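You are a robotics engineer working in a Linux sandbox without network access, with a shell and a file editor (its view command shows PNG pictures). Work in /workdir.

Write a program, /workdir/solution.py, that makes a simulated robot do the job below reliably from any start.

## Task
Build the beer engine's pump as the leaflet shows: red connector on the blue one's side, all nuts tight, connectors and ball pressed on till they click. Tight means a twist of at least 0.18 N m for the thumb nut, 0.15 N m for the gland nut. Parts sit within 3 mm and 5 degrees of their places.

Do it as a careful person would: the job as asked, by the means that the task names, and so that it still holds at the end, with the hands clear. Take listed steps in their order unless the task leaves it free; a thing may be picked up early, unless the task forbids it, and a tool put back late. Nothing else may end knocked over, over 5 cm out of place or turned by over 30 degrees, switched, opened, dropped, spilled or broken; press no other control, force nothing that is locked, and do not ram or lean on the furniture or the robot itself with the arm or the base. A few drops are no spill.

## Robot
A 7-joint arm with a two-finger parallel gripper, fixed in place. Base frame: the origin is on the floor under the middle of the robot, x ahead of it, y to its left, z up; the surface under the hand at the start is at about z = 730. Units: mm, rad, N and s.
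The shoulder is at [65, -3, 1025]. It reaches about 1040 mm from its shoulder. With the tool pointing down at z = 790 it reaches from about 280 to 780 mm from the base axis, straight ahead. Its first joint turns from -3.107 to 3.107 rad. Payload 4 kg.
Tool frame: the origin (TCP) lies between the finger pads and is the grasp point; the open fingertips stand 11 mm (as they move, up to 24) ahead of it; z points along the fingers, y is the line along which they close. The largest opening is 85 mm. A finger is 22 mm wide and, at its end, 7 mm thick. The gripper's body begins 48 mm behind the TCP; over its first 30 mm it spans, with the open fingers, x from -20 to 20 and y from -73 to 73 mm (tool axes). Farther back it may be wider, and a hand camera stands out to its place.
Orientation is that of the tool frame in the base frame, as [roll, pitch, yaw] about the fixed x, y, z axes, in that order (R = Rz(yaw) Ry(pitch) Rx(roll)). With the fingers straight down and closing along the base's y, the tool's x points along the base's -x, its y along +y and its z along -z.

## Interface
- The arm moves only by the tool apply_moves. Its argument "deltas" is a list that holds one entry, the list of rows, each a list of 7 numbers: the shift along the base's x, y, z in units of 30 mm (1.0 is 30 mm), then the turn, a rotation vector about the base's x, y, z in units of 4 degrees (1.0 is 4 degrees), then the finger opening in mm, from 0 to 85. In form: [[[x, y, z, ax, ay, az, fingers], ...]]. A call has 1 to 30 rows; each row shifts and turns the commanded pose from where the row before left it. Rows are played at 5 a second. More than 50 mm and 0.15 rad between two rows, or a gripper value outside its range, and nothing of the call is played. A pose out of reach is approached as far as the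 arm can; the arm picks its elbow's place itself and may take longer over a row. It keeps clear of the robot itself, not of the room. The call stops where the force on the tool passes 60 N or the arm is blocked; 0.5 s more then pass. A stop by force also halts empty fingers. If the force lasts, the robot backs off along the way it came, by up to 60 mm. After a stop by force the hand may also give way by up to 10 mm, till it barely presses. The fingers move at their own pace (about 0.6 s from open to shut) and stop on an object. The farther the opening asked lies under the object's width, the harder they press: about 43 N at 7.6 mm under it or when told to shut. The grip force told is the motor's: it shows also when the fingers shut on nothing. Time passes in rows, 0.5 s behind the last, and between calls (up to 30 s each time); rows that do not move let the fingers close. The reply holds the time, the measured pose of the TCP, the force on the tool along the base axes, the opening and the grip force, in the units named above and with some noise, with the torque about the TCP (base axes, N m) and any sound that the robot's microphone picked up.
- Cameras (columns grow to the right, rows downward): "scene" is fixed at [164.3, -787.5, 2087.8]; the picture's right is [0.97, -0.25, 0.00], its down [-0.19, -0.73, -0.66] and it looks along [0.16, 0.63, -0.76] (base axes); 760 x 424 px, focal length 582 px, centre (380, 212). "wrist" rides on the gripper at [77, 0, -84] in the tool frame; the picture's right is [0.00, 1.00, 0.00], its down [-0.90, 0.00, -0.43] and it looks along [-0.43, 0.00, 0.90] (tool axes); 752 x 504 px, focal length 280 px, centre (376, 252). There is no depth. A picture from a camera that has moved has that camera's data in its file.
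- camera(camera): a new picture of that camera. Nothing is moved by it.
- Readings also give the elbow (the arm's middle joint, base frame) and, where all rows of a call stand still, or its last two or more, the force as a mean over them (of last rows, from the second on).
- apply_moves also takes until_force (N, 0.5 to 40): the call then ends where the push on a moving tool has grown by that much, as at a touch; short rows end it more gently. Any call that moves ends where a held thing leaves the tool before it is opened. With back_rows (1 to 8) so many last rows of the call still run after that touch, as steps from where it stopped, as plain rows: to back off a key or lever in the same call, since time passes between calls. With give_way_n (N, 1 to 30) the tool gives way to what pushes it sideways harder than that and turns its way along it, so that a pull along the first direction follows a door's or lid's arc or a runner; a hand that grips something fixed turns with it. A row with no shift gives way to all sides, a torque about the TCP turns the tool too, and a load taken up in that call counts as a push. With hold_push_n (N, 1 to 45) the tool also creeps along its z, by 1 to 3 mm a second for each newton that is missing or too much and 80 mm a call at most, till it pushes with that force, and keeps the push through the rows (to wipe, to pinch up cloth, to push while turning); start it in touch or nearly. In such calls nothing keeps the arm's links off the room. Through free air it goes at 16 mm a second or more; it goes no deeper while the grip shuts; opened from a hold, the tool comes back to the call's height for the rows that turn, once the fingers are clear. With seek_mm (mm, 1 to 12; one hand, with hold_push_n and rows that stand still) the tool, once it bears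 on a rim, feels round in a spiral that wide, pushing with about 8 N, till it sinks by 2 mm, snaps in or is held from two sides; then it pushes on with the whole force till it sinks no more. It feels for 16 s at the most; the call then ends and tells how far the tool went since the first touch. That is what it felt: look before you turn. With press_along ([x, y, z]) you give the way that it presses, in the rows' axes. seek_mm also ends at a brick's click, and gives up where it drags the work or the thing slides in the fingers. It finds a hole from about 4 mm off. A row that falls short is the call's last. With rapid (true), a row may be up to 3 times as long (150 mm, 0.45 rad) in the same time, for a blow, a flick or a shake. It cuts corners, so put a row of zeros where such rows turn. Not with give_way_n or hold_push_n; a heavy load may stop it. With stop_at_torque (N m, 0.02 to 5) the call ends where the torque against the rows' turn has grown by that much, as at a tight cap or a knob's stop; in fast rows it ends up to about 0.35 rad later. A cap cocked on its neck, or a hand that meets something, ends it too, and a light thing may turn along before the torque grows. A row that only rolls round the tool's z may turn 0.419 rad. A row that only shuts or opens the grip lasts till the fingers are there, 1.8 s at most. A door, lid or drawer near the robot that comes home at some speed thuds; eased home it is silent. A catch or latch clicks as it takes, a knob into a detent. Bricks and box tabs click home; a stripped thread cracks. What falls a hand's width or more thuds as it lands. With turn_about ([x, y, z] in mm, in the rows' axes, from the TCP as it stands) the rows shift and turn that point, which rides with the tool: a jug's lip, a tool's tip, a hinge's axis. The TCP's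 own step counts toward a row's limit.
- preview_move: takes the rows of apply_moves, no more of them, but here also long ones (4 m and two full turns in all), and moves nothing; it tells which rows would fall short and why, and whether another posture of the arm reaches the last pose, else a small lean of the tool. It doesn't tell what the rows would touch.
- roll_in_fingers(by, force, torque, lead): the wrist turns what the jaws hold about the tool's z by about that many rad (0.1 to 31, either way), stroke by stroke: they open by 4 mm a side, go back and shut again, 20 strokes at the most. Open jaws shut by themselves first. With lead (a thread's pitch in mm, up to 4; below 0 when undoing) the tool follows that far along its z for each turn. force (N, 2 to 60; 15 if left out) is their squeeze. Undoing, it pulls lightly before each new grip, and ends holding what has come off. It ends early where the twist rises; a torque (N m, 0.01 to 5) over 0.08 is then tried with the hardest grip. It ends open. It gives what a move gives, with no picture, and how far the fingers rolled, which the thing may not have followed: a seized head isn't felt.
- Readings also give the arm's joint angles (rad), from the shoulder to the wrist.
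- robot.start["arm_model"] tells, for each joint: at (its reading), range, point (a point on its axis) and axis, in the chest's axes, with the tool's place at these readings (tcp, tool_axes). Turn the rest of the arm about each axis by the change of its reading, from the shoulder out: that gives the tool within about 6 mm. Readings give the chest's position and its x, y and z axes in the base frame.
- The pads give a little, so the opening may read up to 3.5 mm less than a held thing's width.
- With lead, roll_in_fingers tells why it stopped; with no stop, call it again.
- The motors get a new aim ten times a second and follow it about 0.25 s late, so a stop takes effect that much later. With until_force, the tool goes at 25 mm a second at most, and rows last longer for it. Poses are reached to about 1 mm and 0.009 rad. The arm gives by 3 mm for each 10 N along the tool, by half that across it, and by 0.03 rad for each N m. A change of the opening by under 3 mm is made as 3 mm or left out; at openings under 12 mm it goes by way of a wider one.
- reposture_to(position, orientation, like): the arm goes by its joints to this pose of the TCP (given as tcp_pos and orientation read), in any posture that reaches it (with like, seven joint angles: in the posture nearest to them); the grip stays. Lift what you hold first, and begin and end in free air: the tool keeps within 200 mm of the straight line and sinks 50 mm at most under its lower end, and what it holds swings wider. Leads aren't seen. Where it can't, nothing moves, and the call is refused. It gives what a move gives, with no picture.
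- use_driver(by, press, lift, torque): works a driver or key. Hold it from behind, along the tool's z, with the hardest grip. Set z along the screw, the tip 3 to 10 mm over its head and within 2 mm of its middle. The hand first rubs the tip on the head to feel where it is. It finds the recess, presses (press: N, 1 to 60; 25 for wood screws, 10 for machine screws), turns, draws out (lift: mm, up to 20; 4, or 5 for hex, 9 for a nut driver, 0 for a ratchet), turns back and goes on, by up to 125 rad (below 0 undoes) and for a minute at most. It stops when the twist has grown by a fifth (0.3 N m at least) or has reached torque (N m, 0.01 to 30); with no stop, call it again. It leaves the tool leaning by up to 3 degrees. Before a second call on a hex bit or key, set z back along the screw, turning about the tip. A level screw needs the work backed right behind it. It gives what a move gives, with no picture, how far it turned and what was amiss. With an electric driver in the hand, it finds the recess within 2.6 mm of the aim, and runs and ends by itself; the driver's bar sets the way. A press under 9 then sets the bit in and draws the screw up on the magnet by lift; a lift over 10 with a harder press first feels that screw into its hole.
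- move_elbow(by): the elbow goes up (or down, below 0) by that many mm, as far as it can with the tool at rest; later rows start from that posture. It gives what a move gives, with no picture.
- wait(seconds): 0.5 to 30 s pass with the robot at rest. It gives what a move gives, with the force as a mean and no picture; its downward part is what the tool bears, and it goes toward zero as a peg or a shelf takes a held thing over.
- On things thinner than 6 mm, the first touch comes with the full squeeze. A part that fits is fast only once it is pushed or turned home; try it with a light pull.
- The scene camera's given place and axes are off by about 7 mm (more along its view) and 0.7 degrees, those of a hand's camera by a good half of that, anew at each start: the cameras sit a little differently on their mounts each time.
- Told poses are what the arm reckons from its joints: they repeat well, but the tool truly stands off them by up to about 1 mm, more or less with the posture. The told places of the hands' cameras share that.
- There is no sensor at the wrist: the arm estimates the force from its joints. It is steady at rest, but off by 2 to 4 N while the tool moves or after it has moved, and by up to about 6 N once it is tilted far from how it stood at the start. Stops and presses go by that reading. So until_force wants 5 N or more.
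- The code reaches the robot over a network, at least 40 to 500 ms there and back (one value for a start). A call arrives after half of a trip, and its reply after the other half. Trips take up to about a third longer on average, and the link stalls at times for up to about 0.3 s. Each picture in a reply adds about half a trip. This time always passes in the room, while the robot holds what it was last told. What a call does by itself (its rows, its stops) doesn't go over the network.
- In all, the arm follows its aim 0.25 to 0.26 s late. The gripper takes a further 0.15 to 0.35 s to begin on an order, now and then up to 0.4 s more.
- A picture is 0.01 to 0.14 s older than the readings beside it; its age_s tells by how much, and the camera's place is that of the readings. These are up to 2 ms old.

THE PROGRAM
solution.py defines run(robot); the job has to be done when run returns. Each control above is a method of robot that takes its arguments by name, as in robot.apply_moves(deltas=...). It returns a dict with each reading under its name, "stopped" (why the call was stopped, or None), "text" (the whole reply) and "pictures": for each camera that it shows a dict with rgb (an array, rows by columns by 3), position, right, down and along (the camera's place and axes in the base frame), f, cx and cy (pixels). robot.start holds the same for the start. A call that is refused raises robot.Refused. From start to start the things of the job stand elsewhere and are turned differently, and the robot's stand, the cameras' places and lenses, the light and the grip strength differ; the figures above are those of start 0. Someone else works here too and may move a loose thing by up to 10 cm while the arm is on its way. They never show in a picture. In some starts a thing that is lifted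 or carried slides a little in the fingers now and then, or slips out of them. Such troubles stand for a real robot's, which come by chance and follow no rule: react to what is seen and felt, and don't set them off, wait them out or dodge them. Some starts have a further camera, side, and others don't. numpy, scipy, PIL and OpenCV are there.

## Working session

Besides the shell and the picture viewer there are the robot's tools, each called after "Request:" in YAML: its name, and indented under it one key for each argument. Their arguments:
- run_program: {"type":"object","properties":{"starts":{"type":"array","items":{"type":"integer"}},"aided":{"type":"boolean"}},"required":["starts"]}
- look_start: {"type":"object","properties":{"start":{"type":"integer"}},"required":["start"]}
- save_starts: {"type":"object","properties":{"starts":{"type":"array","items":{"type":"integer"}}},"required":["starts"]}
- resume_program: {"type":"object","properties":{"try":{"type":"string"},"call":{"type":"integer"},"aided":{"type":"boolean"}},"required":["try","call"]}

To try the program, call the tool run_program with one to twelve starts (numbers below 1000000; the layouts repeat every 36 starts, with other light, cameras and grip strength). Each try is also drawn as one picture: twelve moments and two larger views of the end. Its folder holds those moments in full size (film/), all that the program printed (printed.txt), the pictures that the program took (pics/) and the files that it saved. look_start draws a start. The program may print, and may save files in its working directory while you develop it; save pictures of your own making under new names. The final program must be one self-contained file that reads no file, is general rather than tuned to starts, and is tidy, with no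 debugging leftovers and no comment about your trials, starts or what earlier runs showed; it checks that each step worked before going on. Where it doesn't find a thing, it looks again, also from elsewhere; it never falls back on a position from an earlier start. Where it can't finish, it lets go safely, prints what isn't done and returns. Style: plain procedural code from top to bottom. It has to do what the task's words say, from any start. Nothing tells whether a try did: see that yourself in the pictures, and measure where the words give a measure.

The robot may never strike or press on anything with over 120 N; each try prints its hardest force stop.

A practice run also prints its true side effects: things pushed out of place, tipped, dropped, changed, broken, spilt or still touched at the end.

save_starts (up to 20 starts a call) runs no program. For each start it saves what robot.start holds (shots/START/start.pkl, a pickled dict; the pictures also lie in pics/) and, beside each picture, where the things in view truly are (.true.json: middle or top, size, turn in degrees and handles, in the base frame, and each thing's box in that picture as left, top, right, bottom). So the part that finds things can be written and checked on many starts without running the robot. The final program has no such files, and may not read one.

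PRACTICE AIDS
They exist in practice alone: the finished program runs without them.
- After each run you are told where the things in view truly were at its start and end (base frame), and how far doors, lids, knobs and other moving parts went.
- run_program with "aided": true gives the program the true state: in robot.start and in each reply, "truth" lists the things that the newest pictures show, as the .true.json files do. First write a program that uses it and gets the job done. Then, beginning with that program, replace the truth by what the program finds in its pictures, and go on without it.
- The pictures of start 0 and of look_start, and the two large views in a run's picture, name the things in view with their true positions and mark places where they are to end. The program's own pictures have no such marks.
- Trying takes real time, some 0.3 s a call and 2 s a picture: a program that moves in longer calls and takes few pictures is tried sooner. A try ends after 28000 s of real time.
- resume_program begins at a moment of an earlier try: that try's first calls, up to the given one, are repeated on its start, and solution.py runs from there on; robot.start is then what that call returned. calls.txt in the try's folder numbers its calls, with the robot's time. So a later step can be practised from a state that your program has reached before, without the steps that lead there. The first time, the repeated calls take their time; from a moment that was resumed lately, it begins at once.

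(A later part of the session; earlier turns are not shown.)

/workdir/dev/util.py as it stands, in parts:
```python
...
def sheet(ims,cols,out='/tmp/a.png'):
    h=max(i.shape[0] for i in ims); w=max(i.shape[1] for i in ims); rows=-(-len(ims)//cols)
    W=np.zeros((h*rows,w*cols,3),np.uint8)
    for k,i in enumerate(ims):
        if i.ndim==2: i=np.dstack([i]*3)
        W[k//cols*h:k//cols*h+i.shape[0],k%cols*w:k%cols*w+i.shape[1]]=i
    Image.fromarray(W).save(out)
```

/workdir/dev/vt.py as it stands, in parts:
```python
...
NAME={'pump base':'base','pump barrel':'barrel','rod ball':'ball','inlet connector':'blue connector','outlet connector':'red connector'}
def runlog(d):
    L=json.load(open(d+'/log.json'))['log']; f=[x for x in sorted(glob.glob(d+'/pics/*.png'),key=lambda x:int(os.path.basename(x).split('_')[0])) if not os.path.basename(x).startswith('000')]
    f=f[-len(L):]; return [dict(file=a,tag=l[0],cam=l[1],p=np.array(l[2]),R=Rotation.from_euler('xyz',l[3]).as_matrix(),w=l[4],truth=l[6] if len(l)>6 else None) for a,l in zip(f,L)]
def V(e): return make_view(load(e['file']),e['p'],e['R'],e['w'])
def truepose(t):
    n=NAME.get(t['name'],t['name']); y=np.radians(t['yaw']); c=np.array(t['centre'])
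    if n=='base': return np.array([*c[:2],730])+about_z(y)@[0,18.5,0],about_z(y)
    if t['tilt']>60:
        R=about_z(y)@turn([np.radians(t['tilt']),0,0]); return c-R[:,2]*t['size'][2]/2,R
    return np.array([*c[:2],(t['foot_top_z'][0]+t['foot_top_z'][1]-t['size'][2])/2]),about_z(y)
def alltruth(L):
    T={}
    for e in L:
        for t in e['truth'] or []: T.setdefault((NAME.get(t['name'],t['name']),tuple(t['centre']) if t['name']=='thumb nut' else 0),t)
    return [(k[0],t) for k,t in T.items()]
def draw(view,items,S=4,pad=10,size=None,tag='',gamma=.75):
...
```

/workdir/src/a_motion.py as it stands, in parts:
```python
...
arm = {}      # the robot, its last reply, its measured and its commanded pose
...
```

```bash
cd /workdir && grep -v -e OTHER -e survey -e ' over ' runs/013_start10/out.txt | sed -E 's/ +/ /g; s/aim-p/a/; s/ M \[[^]]*\]//; s/q3 [-0-9.]+ q7 [-0-9.]+//; s/size \[[^]]*\]//; s/base \[.*//' | cut -c1-260 | head -90; echo ----; grep -v -e OTHER -e survey -e ' over ' runs/015_start10/out.txt | sed -E 's/ +/ /g; s/aim-p/a/; s/q3 [-0-9.]+ q7 [-0-9.]+//; s/size \[[^]]*\]//; s/base \[.*//' | cut -c1-330 | head -60
```

```text
True
['bottom seal', 'flap valve', 'foot valve', 'gland nut', 'gland seal', 'inlet connector', 'piston', 'pump barrel', 'rod ball', 'thumb nut 1', 'thumb nut 2', 'thumb nut 3', 'thumb nut 4', 'top block', 'top seal']
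foot valve grip gap 19 t=34 [-127.9 -41.6 41.9] a [-0.2 0.3 -0.2] F [0.5, 0.9, 0.7] w 16.0 42.8  ['mean force: [0.27, 0.9, 0.41]', "joints allow a turn about the tool's z of: [4.014, -4.538]"]
 lifted t=35 [-127.5 -41.9 61.9] a [-0.6 0.6 -0.2] F [-0.1, 2.5, -0.1] w 16.0 42.7  ["joints allow a turn about the tool's z of: [4.014, -4.538]"]
 carry foot valve (np.float64(0.4632599499165133), 0.8840246150504072, np.float64(0.33161255787892263))
 TRUE foot valve [-0.1 -0.5] z [162. 189.]  tilt 1 yaw rel -50 
 TRUE foot valve [0.2 0.5] z [44. 71.]  tilt 1 yaw rel -51 
 down to 15: 26.7 t=48 [-0.3 -1. 68. ] a [0. 0. 0.] F [1.7, 1.2, 1.9] w 16.0 43.3  ["joints allow a turn about the tool's z of: [4.538, -3.665]", "stopped in row 9: the force on the tool changed by as much as was asked; the commanded pose now lies on the row's
 released t=49 [ 0.1 0.1 67.9] a [-0.4 -1.1 0.1] F [1.4, 1.7, 1.0] w 26.5 0.0  ['mean force: [1.47, 1.47, 1.33]', "joints allow a turn about the tool's z of: [4.538, -3.665]"]
 TRUE foot valve [-0.1 -0.5] z [26. 53.]  tilt 0 yaw rel -51 
 TRUE foot valve [-0.1 -0.5] z [26. 53.]  tilt 0 yaw rel -51 
bottom seal grip gap 50 t=64 [-158.6 182.9 27.1] a [ 0.2 -1.2 -0.1] F [0.9, 1.8, 0.6] w 8.8 43.5  ['mean force: [0.63, 1.62, 0.89]', "joints allow a turn about the tool's z of: [4.189, -4.538]"]
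 lifted t=66 [-158.1 182.7 47.2] a [-0.3 -1. -0.2] F [0.8, 2.2, 0.6] w 8.8 42.6  ["joints allow a turn about the tool's z of: [4.189, -4.538]"]
 carry bottom seal (np.float64(-0.4344999850807789), -0.013735319946885038, np.float64(0.33161255787892263))
 TRUE bottom seal [0.8 2.4] z [168. 176.]  tilt 0 yaw rel 32 
 TRUE bottom seal [0.5 1.4] z [45. 53.]  tilt 0 yaw rel 33 
 down to 30: 45.9 t=78 [-7.9 23.6 72.6] a [0. 0. 0.] F [0.6, 1.5, 2.3] w 8.8 43.1  ["joints allow a turn about the tool's z of: [4.363, -3.665]", "stopped in row 3: the force on the tool changed by as much as was asked; the commanded pose now lies on the row's
 released t=80 [-7.9 23.5 72.5] a [0. 0.1 0.1] F [0.7, 1.5, 2.0] w 16.0 0.0  ['mean force: [0.49, 1.6, 2.27]', "joints allow a turn about the tool's z of: [4.363, -3.665]"]
 TRUE bottom seal [-0.1 -0.5] z [23. 51.]  tilt 14 yaw rel 32 
 TRUE bottom seal [-0.1 -0.5] z [23. 51.]  tilt 14 yaw rel 32 
pump barrel grip gap 56 t=96 [-71.3 310.4 86. ] a [-0.2 0.4 0.1] F [1.1, 2.8, 1.5] w 50.4 42.8  ['mean force: [1.11, 2.68, 1.48]', "joints allow a turn about the tool's z of: [4.014, -4.014]"]
 lifted t=97 [-71.2 310.5 106. ] a [-0.3 0.3 0.1] F [1.2, 2.4, 0.0] w 50.4 42.7  ["joints allow a turn about the tool's z of: [4.014, -4.014]"]
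 carry pump barrel (np.float64(11.579235334866105), 15.891941871985466, np.float64(0.33161255787892263))
 TRUE pump barrel [-0.1 -0.5] z [166. 261.]  tilt 0 yaw rel -38 
 TRUE pump barrel [-0.5 -1.4] z [ 44. 139.]  tilt 0 yaw rel -38 
 down to 20: 34.0 t=111 [ -0.3 -0.9 119.8] a [0. 0. 0.] F [0.3, 1.7, 1.9] w 50.4 42.5  ["joints allow a turn about the tool's z of: [4.538, -3.665]", "stopped in row 7: the force on the tool changed by as much as was asked; the commanded pose now lies on the r
 released t=112 [ -0.2 -0.8 119.8] a [-0.1 -0.1 0. ] F [1.0, 1.8, 1.3] w 62.5 0.0  ['mean force: [1.01, 1.76, 1.37]', "joints allow a turn about the tool's z of: [4.538, -3.665]"]
 TRUE pump barrel [-0.5 -1.4] z [ 34. 129.]  tilt 0 yaw rel -38 
 TRUE pump barrel [-0.5 -1.4] z [ 34. 129.]  tilt 0 yaw rel -38 
piston grip gap 99 t=127 [ 32.2 436.9 146. ] a [ 0.3 -0.2 0.3] F [1.3, 0.9, 1.5] w 10.1 42.7  ['mean force: [1.15, 0.96, 1.5]', "joints allow a turn about the tool's z of: [3.491, -3.491]"]
 lifted t=128 [ 32.7 437.2 167. ] a [-0.2 -0.5 -0.7] F [0.5, 0.2, -0.3] w 10.1 43.0  ["joints allow a turn about the tool's z of: [3.491, -3.491]"]
 carry piston (np.float64(11.579235334866105), 31.01652782738918, np.float64(0.33161255787892263))
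 TRUE piston [-1.1 -0.1] z [167. 327.]  tilt 0 yaw rel 87 
 TRUE piston [-1.1 -0.1] z [133. 293.]  tilt 0 yaw rel 87 
 down to 100: 100.2 t=140 [ -0.3 0.1 246.5] a [ 0.3 -0.1 0.2] F [0.6, 1.9, 1.3] w 10.1 42.9  ["joints allow a turn about the tool's z of: [4.538, -3.665]"]
 down to 25: 40.5 t=143 [ 0.2 -0.1 186.8] a [0. 0. 0.] F [0.7, 1.7, 2.3] w 10.1 43.4  ["joints allow a turn about the tool's z of: [4.538, -3.665]", "stopped in row 15: the force on the tool changed by as much as was asked; the commanded pose now lies on the r
 released t=145 [ -0.3 0.1 187. ] a [ 0.5 -0.2 -0.2] F [0.8, 1.9, 2.3] w 30.1 0.0  ['mean force: [0.82, 1.83, 2.35]', "joints allow a turn about the tool's z of: [4.538, -3.665]"]
 TRUE piston [-1.1 -0.1] z [ 41. 200.]  tilt 0 yaw rel 87 
 TRUE piston [-1.1 -0.1] z [ 41. 200.]  tilt 0 yaw rel 87 
flap valve grip gap 53 t=159 [-54.6 175.9 29.3] a [ 0.6 -0.2 0.3] F [1.7, 1.7, 1.0] w 16.4 4.8  ['mean force: [1.86, 1.64, 0.88]', "joints allow a turn about the tool's z of: [4.189, -4.189]"]
 lifted t=160 [-54.8 175.9 49.8] a [ 0.8 -0.2 -0.2] F [1.7, 2.0, 0.2] w 16.4 5.0  ["joints allow a turn about the tool's z of: [4.189, -4.189]"]
 carry flap valve (np.float64(6.783262214379627), 7.2040268795135205, np.float64(0.33161255787892263))
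 TRUE flap valve [-0.8 0.8] z [214. 226.]  tilt 0 yaw rel 12 
 TRUE flap valve [-1.1 -0.1] z [203. 216.]  tilt 1 yaw rel 12 
 down to 145: 142.6 t=175 [ -1.4 -0.5 171.3] a [1. 0. 2.7] F [1.0, 1.2, 0.4] w 21.6 28.7  ["joints allow a turn about the tool's z of: [4.538, -3.665]"]
 released t=176 [ -1.1 -0.3 172.7] a [ 0.7 -0.2 1.3] F [1.4, 1.5, 0.4] w 30.4 0.0  ['mean force: [1.28, 1.29, 0.39]', "joints allow a turn about the tool's z of: [4.538, -3.665]"]
 TRUE flap valve [-1.1 -0.1] z [63. 75.]  tilt 0 yaw rel 18 
 TRUE flap valve [-1.1 -0.1] z [63. 75.]  tilt 0 yaw rel 18 
0.6 1 (np.float64(-3.5802456593498198), -3.4948648414053585, np.float64(6.1086523819801535))
0.6 -1 (np.float64(-3.580245659349818), -3.4948648414053567, np.float64(6.1086523819801535))
0.7 1 (np.float64(-2.2553339984815644), -1.9954202553376703, np.float64(5.934119456780721))
0.7 -1 (np.float64(-2.2591052877920683), -1.995420255337664, np.float64(0.17453292519943295))
0.8 1 (np.float64(-2.9576824794545438), -1.9996370355129187, np.float64(5.235987755982989))
0.8 -1 (np.float64(-2.957682479454518), -1.999637035512893, np.float64(5.235987755982989))
top seal grip gap 33 t=192 [-83.4 421.7 28.3] a [ 0.1 -0.1 1.4] F [2.0, 0.6, 2.8] w 7.6 42.9  ['mean force: [1.49, 0.86, 1.9]', "joints allow a turn about the tool's z of: [5.236, -5.236]"]
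 lifted t=193 [-84.6 421.5 48. ] a [1.3 0.1 1.7] F [2.2, 1.4, -0.2] w 7.6 43.3  ["joints allow a turn about the tool's z of: [5.236, -5.236]"]
 carry top seal (np.float64(-3.253982794258047), -2.990297761803643, np.float64(0.17453292519943295))
 TRUE top seal [-4.5 2.1] z [215. 225.]  tilt 1 yaw rel 151 
 TRUE top seal [-3.9 0.8] z [132. 143.]  tilt 1 yaw rel 151 
 down to 115: 129.3 t=209 [ -5.4 -28. 157.3] a [0. 0. 0.] F [0.3, 1.8, 2.3] w 7.6 43.1  ["joints allow a turn about the tool's z of: [5.061, -3.665]", "stopped in row 4: the force on the tool changed by as much as was asked; the commanded pose now lies on the 
 released t=210 [ -5.6 -27.9 157.3] a [ 0.2 -0.1 0. ] F [0.3, 1.6, 1.3] w 16.4 0.1  ['mean force: [0.42, 1.61, 1.46]', "joints allow a turn about the tool's z of: [5.061, -3.665]"]
 TRUE top seal [-3.9 0.8] z [119. 142.]  tilt 11 yaw rel 152 
 TRUE top seal [-3.9 0.8] z [119. 142.]  tilt 11 yaw rel 152 
top block grip gap 69 t=227 [ 54.9 -237.6 48.1] a [ 0.1 -0.8 0. ] F [1.0, 1.4, 0.5] w 23.9 42.4  ['mean force: [0.86, 1.32, 0.59]', "joints allow a turn about the tool's z of: [3.316, -4.189]"]
 lifted t=228 [ 54.6 -237.3 67.6] a [ 0.4 -1.1 0.5] F [0.3, 2.1, -1.9] w 23.9 43.0  ["joints allow a turn about the tool's z of: [3.316, -4.014]"]
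 carry top block (np.float64(4.483198891057621), 7.2040268795135205, np.float64(3.4732052114687155))
 TRUE top block [-1.7 1.1] z [211. 247.]  tilt 0 yaw rel 0 
 TRUE top block [-3.3 -0.4] z [203. 238.]  tilt 0 yaw rel 0 
 down to 170: 178.7 t=245 [ -0.9 -0.5 226.7] a [0. 0. 0.] F [2.4, 2.0, -0.2] w 23.9 42.3  ["joints allow a turn about the tool's z of: [1.396, -6.283]", "stopped in row 12: the force on the tool changed by as much as was asked; the commanded pose now lies on t
 TRUE top block [-1.1 -0.1] z [151. 187.]  tilt 0 yaw rel 0 
 down to 110: 133.6 t=252 [ 1.4 0.2 181.6] a [0. 0. 0.] F [0.5, 2.1, -0.6] w 23.9 42.4  ["joints allow a turn about the tool's z of: [1.396, -6.283]", "stopped in row 9: the force on the tool changed by as much as was asked; the commanded pose now lies on the 
 released t=253 [ 0.2 -0.3 181.8] a [ 1.2 0.5 -0.2] F [0.4, 2.0, 1.6] w 40.3 0.1  ['mean force: [0.56, 2.23, 1.01]', "joints allow a turn about the tool's z of: [1.396, -6.283]"]
 TRUE top block [-0.1 -0.5] z [130. 171.]  tilt 4 yaw rel 0 
 TRUE top block [-0.1 -0.5] z [130. 171.]  tilt 4 yaw rel 0 
thumb nut 1 grip gap 15 t=271 [-179.9 58.6 30.1] a [ 2. 0.6 -0.1] F [1.5, 1.9, 2.2] w 25.2 42.6  ['mean force: [1.47, 1.67, 2.06]', "joints allow a turn about the tool's z of: [4.363, -4.538]"]
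 lifted t=272 [-179.9 58.6 50.6] a [ 2. 0.6 -0.6] F [0.9, 2.0, 0.4] w 25.2 43.2  ["joints allow a turn about the tool's z of: [4.363, -4.538]"]
 carry thumb nut 1 (np.float64(5.563277057360388), 6.656007697022915, np.float64(1.117010721276371))
 TRUE thumb nut 1 [37.9 39.3] z [173. 189.]  tilt 1 yaw rel 31 
 TRUE thumb nut 1 [40.1 39.6] z [160. 175.]  tilt 1 yaw rel 31 
 down to 140: 150.5 t=285 [ 24.3 49.7 180.3] a [0. 0. 0.] F [-0.8, -0.9, 1.9] w 25.2 42.4  ["joints allow a turn about the tool's z of: [5.061, -2.967]", "stopped in row 5: the force on the tool changed by as much as was asked; the commanded pose now lies on t
 TRUE thumb nut 1 [39.8 38.7] z [150. 165.]  tilt 0 yaw rel 31 
 roll t=350 [ 23.9 49.9 178. ] a [0. 0. 0.] F [0.6, 0.6, 0.7] w 38.0 0.0  ['mean force: [0.55, 0.7, 0.58]', 'fingers rolled: 17.279', 'strokes: 6']
 TRUE thumb nut 1 [39.8 38.7] z [148. 163.]  tilt 0 yaw rel 120 
 roll t=423 [ 24.2 49.5 177.6] a [0. 0. 0.] F [0.9, 2.9, 1.0] w 38.3 0.2  ['mean force: [0.78, 2.97, 0.91]', 'fingers rolled: 15.708', 'strokes: 6']
 TRUE thumb nut 1 [39.8 38.7] z [145. 160.]  tilt 0 yaw rel -60 
 roll t=462 [ 24.3 49.7 176.1] a [0. 0. 0.] F [1.9, 1.0, -0.3] w 38.3 0.0  ['mean force: [1.96, 1.02, -0.14]', 'fingers rolled: 4.712', 'strokes: 4', 'stopped: the twist at the wrist rose to the torque asked for']
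 TRUE thumb nut 1 [39.8 38.7] z [144. 159.]  tilt 0 yaw rel 7 
 released t=464 [ 24.2 49.7 176. ] a [0.1 0. 0.1] F [2.0, 1.0, -0.3] w 41.2 0.2  ['mean force: [1.88, 1.06, -0.13]', "joints allow a turn about the tool's z of: [2.618, -5.411]"]
 TRUE thumb nut 1 [39.8 38.7] z [144. 159.]  tilt 0 yaw rel 7 
 TRUE thumb nut 1 [39.8 38.7] z [144. 159.]  tilt 0 yaw rel 7 
----
['bottom seal', 'flap valve', 'gland nut', 'gland seal', 'inlet connector', 'outlet connector', 'piston', 'pump barrel', 'rod ball', 'thumb nut 1', 'thumb nut 2', 'thumb nut 3', 'thumb nut 4', 'top block']
pre t=488 [ 32.5 121.3 26. ] a [-0.3 0. 0.2] F [1.6, 0.9, 0.1] M [-0.44, 0.26, 0.1] w 24.5 0.2  
first t=490 [ 32.5 121.3 26. ] a [-0.3 0. 0.2] F [1.4, 1.0, 0.2] M [-0.44, 0.24, 0.07] w 15.7 24.2  
gland seal grip gap 7 t=491 [ 32.5 121.3 26. ] a [-0.3 0. 0.2] F [1.5, 0.9, -0.2] M [-0.44, 0.26, 0.1] w 18.0 3.3  
 lifted t=492 [ 32.3 121.1 31.5] a [0. 0. 0.] F [0.6, 1.3, -0.4] M [-0.48, 0.05, 0.06] w 18.0 3.7  ['stopped in row 1: the held thing left the tool; the commanded pose is now the measured one']
 carry gland seal (np.float64(7.118646061569057), 7.204026879513519, np.float64(6.1086523819801535))
 TRUE gland seal [0.2 0.5] z [213. 222.]  tilt 1 yaw rel 8 
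 TRUE gland seal [-2.4 -0.8] z [203. 213.]  tilt 1 yaw rel 8 
 down to 150: 158.0 t=507 [ -0.4 -1.4 184.2] a [0. 0. 0.] F [1.6, 2.0, 1.6] M [-0.54, 0.05, 0.17] w 19.6 13.1  ["stopped in row 18: the force on the tool changed by as much as was asked; the commanded pose now lies on the row's line, as far along as the tool got"]
 released t=508 [ -0.5 -1.4 184.2] a [0.1 0. 0. ] F [1.6, 1.9, 1.0] M [-0.52, 0.07, 0.18] w 30.1 0.0  
 TRUE gland seal [-1.4 -1.1] z [158. 168.]  tilt 0 yaw rel 8 
 TRUE gland seal [-1.4 -1.1] z [158. 168.]  tilt 0 yaw rel 8 
first t=524 [-192.9 -148.6 30.7] a [0.1 0. 0.1] F [1.7, 2.1, 0.4] M [-0.61, 0.32, 0.01] w 34.4 43.5  
gland nut grip gap 33 t=525 [-192.9 -148.6 30.7] a [0.1 0. 0.1] F [1.6, 2.1, 0.3] M [-0.6, 0.3, 0.01] w 34.4 43.0  
 lifted t=526 [-192.9 -148.3 51.2] a [ 0.1 -0.3 -0.4] F [1.9, 1.9, -0.7] M [-0.51, 0.27, -0.19] w 34.4 43.3  
 carry gland nut (np.float64(6.9441131363696265), 7.2040268795135205, np.float64(5.934119456780721))
 TRUE gland nut [-0.8 0.8] z [215. 236.]  tilt 0 yaw rel -90 
 TRUE gland nut [-2.4 -0.8] z [204. 225.]  tilt 0 yaw rel -90 
 down to 140: 154.4 t=542 [ -0.6 -1. 185.5] a [0. 0. 0.] F [2.2, 1.4, 1.5] M [-0.42, 0.11, 0.12] w 34.4 42.7  ["stopped in row 20: the force on the tool changed by as much as was asked; the commanded pose now lies on the row's line, as far along as the tool got"]
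 TRUE gland nut [-1.1 -0.1] z [155. 176.]  tilt 0 yaw rel -89 
 roll t=607 [ -1. -0.8 182.4] a [0. 0. 0.] F [0.3, 2.2, 0.3] M [-0.33, -0.02, 0.01] w 51.1 0.0  ['fingers rolled: 16.057', 'strokes: 6']
 TRUE gland nut [-1.1 -0.1] z [151. 172.]  tilt 0 yaw rel 72 
 roll t=634 [ -0.8 -1.1 182.3] a [0. 0. 0.] F [1.7, 2.7, 0.1] M [-0.5, 0.22, -0.03] w 50.8 0.1  ['fingers rolled: 2.496', 'strokes: 3', 'stopped: the twist at the wrist rose to the torque asked for']
 TRUE gland nut [-1.1 -0.1] z [150. 171.]  tilt 0 yaw rel -102 
 released t=635 [ -0.8 -1.2 182.2] a [0. 0.1 0.1] F [1.8, 2.7, -0.1] M [-0.52, 0.22, -0.05] w 50.8 0.0  
 TRUE gland nut [-1.1 -0.1] z [150. 171.]  tilt 0 yaw rel -102 
 TRUE gland nut [-1.1 -0.1] z [150. 171.]  tilt 0 yaw rel -102 
stand inlet connector [ 390. -369. 739.5] False 20.226847744150177
grip t=652 [-111.7 -329.6 27.5] a [-0.3 -0.1 0.4] F [1.6, 1.9, 0.7] M [-0.52, 0.3, 0.02] w 18.7 42.8  
{'name': 'inlet connector', 'centre': [467.0, -400.0, 739.0], 'size': [19.0, 18.0, 40.0], 'yaw': -83.0, 'tilt': 90, 'foot_top_z': [730.0, 748.0]}
stand inlet connector [ 467. -400. 739.5] False 20.226847744150177
grip t=680 [ -34.7 -360.7 27.2] a [ 0.9 0.5 -0.2] F [1.3, 1.8, 0.2] M [-0.43, -0.01, 0.01] w 18.7 42.5  
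{'name': 'inlet connector', 'centre': [487.0, -405.0, 739.0], 'size': [19.0, 18.0, 40.0], 'yaw': -133.0, 'tilt': 90, 'foot_top_z': [730.0, 748.0]}
stand inlet connector [ 487. -405. 739.5] True 15.910917518461892
grip t=698 [ -28.3 -352.9 23.5] a [1.2 0.2 0.1] F [-0.6, 2.3, 0.7] M [-0.48, 0.04, -0.08] w 18.7 43.4  
[ 487.93 -406.17 730. ] (np.float64(11.712124482701709), 21.554236502126923, np.float64(2.0943951023931953))
{'name': 'inlet connector', 'centre': [485.0, -405.0, 775.0], 'size': [19.0, 18.0, 40.0], 'yaw': 28.0, 'tilt': 1, 'foot_top_z': [755.0, 796.0]}
 down to -3: 0.3 t=718 [ -24.1 -352.6 38.5] a [0. 0. 0.] F [0.4, 2.1, 0.6] M [-0.4, 0.03, 0.09] w 18.7 42.4  ["stopped in row 5: the force on the tool changed by as much as was asked; the commanded pose now lies on the row's line, as far along as the tool got"]
{'name': 'inlet connector', 'centre': [485.0, -405.0, 750.0], 'size': [19.0, 18.0, 40.0], 'yaw': 28.0, 'tilt': 0, 'foot_top_z': [730.0, 770.0]}
first t=737 [ -16.5 -366.2 46.2] a [ 0.5 1.5 -0.9] F [2.2, 2.4, 0.9] M [-0.55, 0.22, 0.19] w 18.4 43.4  
inlet connector grip gap 62 t=738 [ -16.6 -366.2 46.2] a [ 0.6 1.5 -0.9] F [2.3, 2.5, 1.1] M [-0.53, 0.23, 0.17] w 18.4 42.9  
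 lifted t=739 [ -16.7 -365.7 66.9] a [ 0.7 1. -1.6] F [1.4, 2.3, -1.4] M [-0.61, 0.22, 0.2] w 18.4 42.8  
 carry inlet connector (np.float64(5.046589567248601), 6.049779247342967, np.float64(-1.239183768915974))
 TRUE inlet connector [ -0.9 -76.4] z [ 67. 107.]  tilt 0 yaw rel -22 
 TRUE inlet connector [ 0.4 -75.7] z [42. 82.]  tilt 0 yaw rel -21 
 down to 22: 31.3 t=752 [ 25.2 -73.7 77.2] a [0. 0. 0.] F [3.0, 2.0, 1.0] M [-0.81, 0.36, 0.25] w 18.4 42.4  ["stopped in row 10: the force on the tool changed by as much as was asked; the commanded pose now lies on the row's line, as far along as the tool got"]
 TRUE inlet connector [ 0.1 -76.7] z [31. 71.]  tilt 0 yaw rel -21 
press 15: 30.0 t=754 [ 25.3 -73.7 75.9] a [0. 0. 0.] F [-0.4, 2.9, 15.2] M [-0.82, 0.45, 0.25] w 18.4 42.8  
 TRUE inlet connector [ 0.1 -76.7] z [30. 70.]  tilt 0 yaw rel -21 
press 25: 25.9 t=756 [ 25.4 -73.8 71.8] a [0. 0. 0.] F [-3.3, 3.6, 25.9] M [-0.74, 0.57, 0.21] w 18.4 42.8  ['heard: snap']
 TRUE inlet connector [ 0.1 -76.7] z [26. 66.]  tilt 0 yaw rel -21 
press 35: 21.3 t=759 [ 25.6 -74.3 67.2] a [0. 0. 0.] F [-6.3, 3.5, 32.0] M [-0.78, 0.56, 0.18] w 18.4 43.0  
 TRUE inlet connector [ 0.1 -76.7] z [26. 66.]  tilt 0 yaw rel -20 
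 released t=761 [ 25.6 -74.4 67.3] a [ 0. 0.1 -0.1] F [1.6, 3.0, 0.7] M [-0.78, 0.28, 0.23] w 32.0 0.0  
 TRUE inlet connector [ 0.1 -76.7] z [26. 66.]  tilt 0 yaw rel -20 
 TRUE inlet connector [ 0.1 -76.7] z [26. 66.]  tilt 0 yaw rel -20 
stand outlet connector [ 380. -301. 739.5] False 20.226847744150177
Traceback (most recent call last):
 File "solution.py", line 485, in run
 press_on('outlet connector',(0,-40),157,[pump['yaw']-np.pi/2,pump['yaw']+np.pi/2])
```

```bash
cd /workdir && cat > dev/t10.py <<'E'
from vt import *
INV={v:k for k,v in NAME.items()}; ims=[]
for d in ['runs/013_start10','runs/013_start3','runs/015_start10']:
  L=runlog(d); L=[e for e in L if e['cam']=='wrist']
  if '013' in d:
    arm['trim']=np.zeros(6); T=dict(alltruth(L)); p0,R0=truepose(T['base'])
    B=[V(e) for e in L if e['tag'] in('survey','foot valve after','bottom seal after','foot valve above','bottom seal above','pump barrel above','piston above')]
    p,R,s=fit(SHAPES['base'],p0,R0,B,[10,10,0,0,0,.1],reaches=(8,6,4,3,2,1.5,1.2,1),trim=True); print(d,len(B),arm['trim'],p-p0,s)
    if 'start10' in d: keep=arm['trim']
  else: arm['trim']=keep
  for e in L:
    m=re.match(r'(.*?)( \d)? (held|over)$',e['tag'])
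    if not m: continue
    n=NAME.get(m[1],m[1]); c=[t for t in e['truth'] if t['name']==m[1]]
    if not c: continue
    t=min(c,key=lambda t:np.linalg.norm(np.array(t['centre'])-e['p'])); q,Q=truepose(t); v=V(e)
    w=dict(v,eye=(v['eye']-e['p'])@e['R'],axes=e['R'].T@v['axes']); t0=(q-e['p'])@e['R']; Q0=e['R'].T@Q
    a,A,s=fit(SHAPES[n],t0,Q0,[w],[2,2,2,0,0,0]); b,Bq,s2=fit(SHAPES[n],t0,Q0,[w],[2,2,2,.05,.05,.05*(n=='top block')])
    print('%-22s'%e['tag'],t0,a-t0,'%.2f'%s,b-t0,np.degrees(Rotation.from_matrix(Bq@Q0.T).as_rotvec()),'%.2f'%s2)
    if m[3]=='over' and 'start10' in d: ims.append(draw(w,[(SHAPES[n],a,A)],size=330,pad=30,tag=n))
sheet(ims,5)
E
python dev/t10.py
```

```text
runs/013_start10 10 [ 0.79 -0.76  0.23  0.39 -1.68  0.99] [-0.5  -2.31  0.  ] 0.8130379256682186
foot valve held        [-0.93 -0.03 41.89] [0.51 0.97 0.55] 0.87 [0.5  0.82 0.61] [1.13 0.1  0.  ] 0.89
foot valve over        [-0.17  0.1  42.1 ] [-0.57  0.7   0.42] 0.91 [-0.75  0.56  0.28] [ 0.37 -0.72 -0.  ] 0.92
bottom seal held       [ 0.11 23.73 27.11] [-0.13  1.38  0.36] 0.84 [-0.09  1.36  0.34] [-0.01  0.19 -0.  ] 0.84
bottom seal over       [ 0.6  23.97 26.74] [-0.86  1.31  0.59] 0.80 [-1.13  1.39  0.68] [ 0.45 -1.19 -0.  ] 0.83
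pump barrel held       [-0.44 -0.21 86.  ] [0.42 1.12 0.87] 0.72 [ 0.45  1.13 -0.89] [ 0.03 -0.62  0.  ] 0.79
pump barrel over       [-0.12 -0.2  86.  ] [-0.18 -0.04  0.72] 0.64 [ 0.02 -0.13 -0.98] [ 0.42 -0.6   0.  ] 0.71
piston held            [ -0.99   0.91 147.  ] [-0.98  0.49 -0.03] 0.89 [-0.89  0.64 -0.94] [-0.13 -0.44 -0.  ] 0.91
piston over            [ -1.31  -0.05 146.2 ] [-0.72  0.96  0.2 ] 0.74 [-0.81  1.44 -0.56] [-0.41 -0.31  0.  ] 0.78
flap valve held        [ 0.07 -0.53 29.8 ] [-0.58 -0.16 -0.81] 0.54 [-0.59 -0.2  -0.84] [-0.   -0.14  0.  ] 0.54
flap valve over        [ 0.04 -0.25 29.  ] [-1.45 -0.27  0.1 ] 0.54 [-1.44 -0.28  0.14] [0.34 0.78 0.  ] 0.54
top seal held          [-12.53 -25.71  25.68] [-0.47  0.39 -0.42] 0.87 [-0.55  0.34 -0.33] [ 0.43 -0.53  0.  ] 0.88
top seal over          [-13.22 -25.79  25.49] [ 0.73  1.16 -0.43] 0.89 [ 0.67  1.12 -0.27] [ 0.56  0.27 -0.  ] 0.89
top block held         [ 1.14  0.45 47.6 ] [-0.09  0.77  0.71] 0.82 [-0.13  0.9   0.71] [-0.01 -0.04 -0.32] 0.87
top block over         [ 1.47 -0.34 47.79] [-0.06  0.42  0.61] 0.80 [-0.22  0.51  0.52] [ 0.07 -0.44 -0.27] 0.85
thumb nut 1 held       [ 0.11  0.15 30.6 ] [-1.1   0.9   1.18] 0.80 [-1.56  0.77  1.56] [ 0.42 -0.65  0.  ] 0.83
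thumb nut 1 over       [-0.44  0.1  30.  ] [-1.75  0.39  1.98] 0.82 [-1.97  0.57  2.13] [-0.78 -0.35 -0.  ] 0.85
runs/013_start3 10 [ 2.55  0.8   6.76 -1.43  0.41  0.02] [-1.7  -0.29  0.  ] 0.7514820448385918
foot valve held        [-0.32  0.08 41.5 ] [-0.25  1.66  0.63] 0.76 [-0.18  1.71  0.33] [-0.06 -0.51 -0.  ] 0.77
foot valve over        [-0.3   0.52 42.  ] [-0.51  0.83  0.98] 0.75 [-0.54  1.02  0.72] [-0.76 -0.68  0.  ] 0.77
bottom seal held       [ 0.67 24.65 25.94] [-1.17  1.25  0.95] 0.75 [-1.33  1.33  0.99] [-0.5  -0.65 -0.  ] 0.76
bottom seal over       [ 0.03 24.51 25.76] [-0.7   1.62  1.18] 0.71 [-0.86  1.65  1.15] [ 0.9  -1.16  0.  ] 0.74
pump barrel held       [-0.58  0.42 85.8 ] [-1.16  1.45  1.19] 0.66 [-1.01  1.43 -0.28] [ 0.07 -0.44  0.  ] 0.67
pump barrel over       [-0.94  0.53 85.6 ] [ 1.27  0.33 -1.33] 0.63 [ 0.92  0.34 -1.55] [ 0.04 -0.27 -0.  ] 0.63
piston held            [  0.26  -0.09 147.1 ] [-0.91  1.08  0.82] 0.79 [-0.72  0.71 -0.7 ] [ 0.38 -0.45 -0.  ] 0.85
piston over            [ -0.01  -0.46 147.2 ] [-0.91  1.49 -0.06] 0.70 [-1.29  1.87  0.36] [-0.34 -0.43 -0.  ] 0.75
flap valve held        [ 0.36 -0.01 28.4 ] [-0.17 -0.53 -0.69] 0.48 [-0.16 -0.54 -0.72] [-0.48 -0.08  0.  ] 0.49
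flap valve over        [-0.13 -0.15 29.4 ] [-0.37 -0.6  -0.67] 0.40 [-0.41 -0.55 -0.57] [-0.59 -0.56 -0.  ] 0.40
top seal held          [-8.83 25.68 31.48] [0.01 0.61 0.84] 0.50 [-0.05  0.43  0.71] [ 3.75 -0.97  0.  ] 0.59
top seal held          [-12.47  25.97  25.14] [-0.16  0.99 -0.24] 0.74 [-0.11  0.95 -0.36] [-0.   -0.44 -0.  ] 0.75
top seal over          [-12.75  25.66  25.29] [-0.4   1.52  0.57] 0.78 [-0.31  1.48  0.42] [ 0.53 -0.05  0.  ] 0.78
top block held         [ 0.14  0.35 48.4 ] [-0.72  1.31  0.21] 0.76 [-0.74  1.38  0.2 ] [-0.2  -0.07 -0.16] 0.77
gland seal held        [-0.24  0.15 25.5 ] [0.06 0.47 1.08] 0.73 [-0.03  0.45  1.09] [ 0.06 -0.75 -0.  ] 0.74
gland seal over        [-0.41 -0.23 25.8 ] [-0.79  1.54  1.35] 0.73 [-0.49  1.63  1.11] [ 0.08  0.77 -0.  ] 0.76
gland nut held         [ 0.11  0.11 31.2 ] [0.07 1.09 0.27] 0.70 [-0.22  1.01  0.47] [ 0.19 -0.66  0.  ] 0.72
gland nut over         [-0.19 -0.01 30.6 ] [0.22 1.1  0.28] 0.75 [-0.06  1.    0.45] [ 0.35 -1.    0.  ] 0.77
inlet connector held   [12.98 -0.08 38.72] [-0.4   1.62  0.04] 0.79 [-0.38  1.69  0.19] [-1.45  0.15  0.  ] 0.76
inlet connector held   [ 8.63  0.2  45.08] [-0.53  1.2   0.08] 0.84 [-0.76  1.26  0.8 ] [-0.35  0.53 -0.  ] 0.85
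inlet connector over   [ 7.59  0.11 45.5 ] [0.52 1.35 0.01] 0.84 [0.29 1.44 0.85] [-0.41  0.77 -0.  ] 0.86
```

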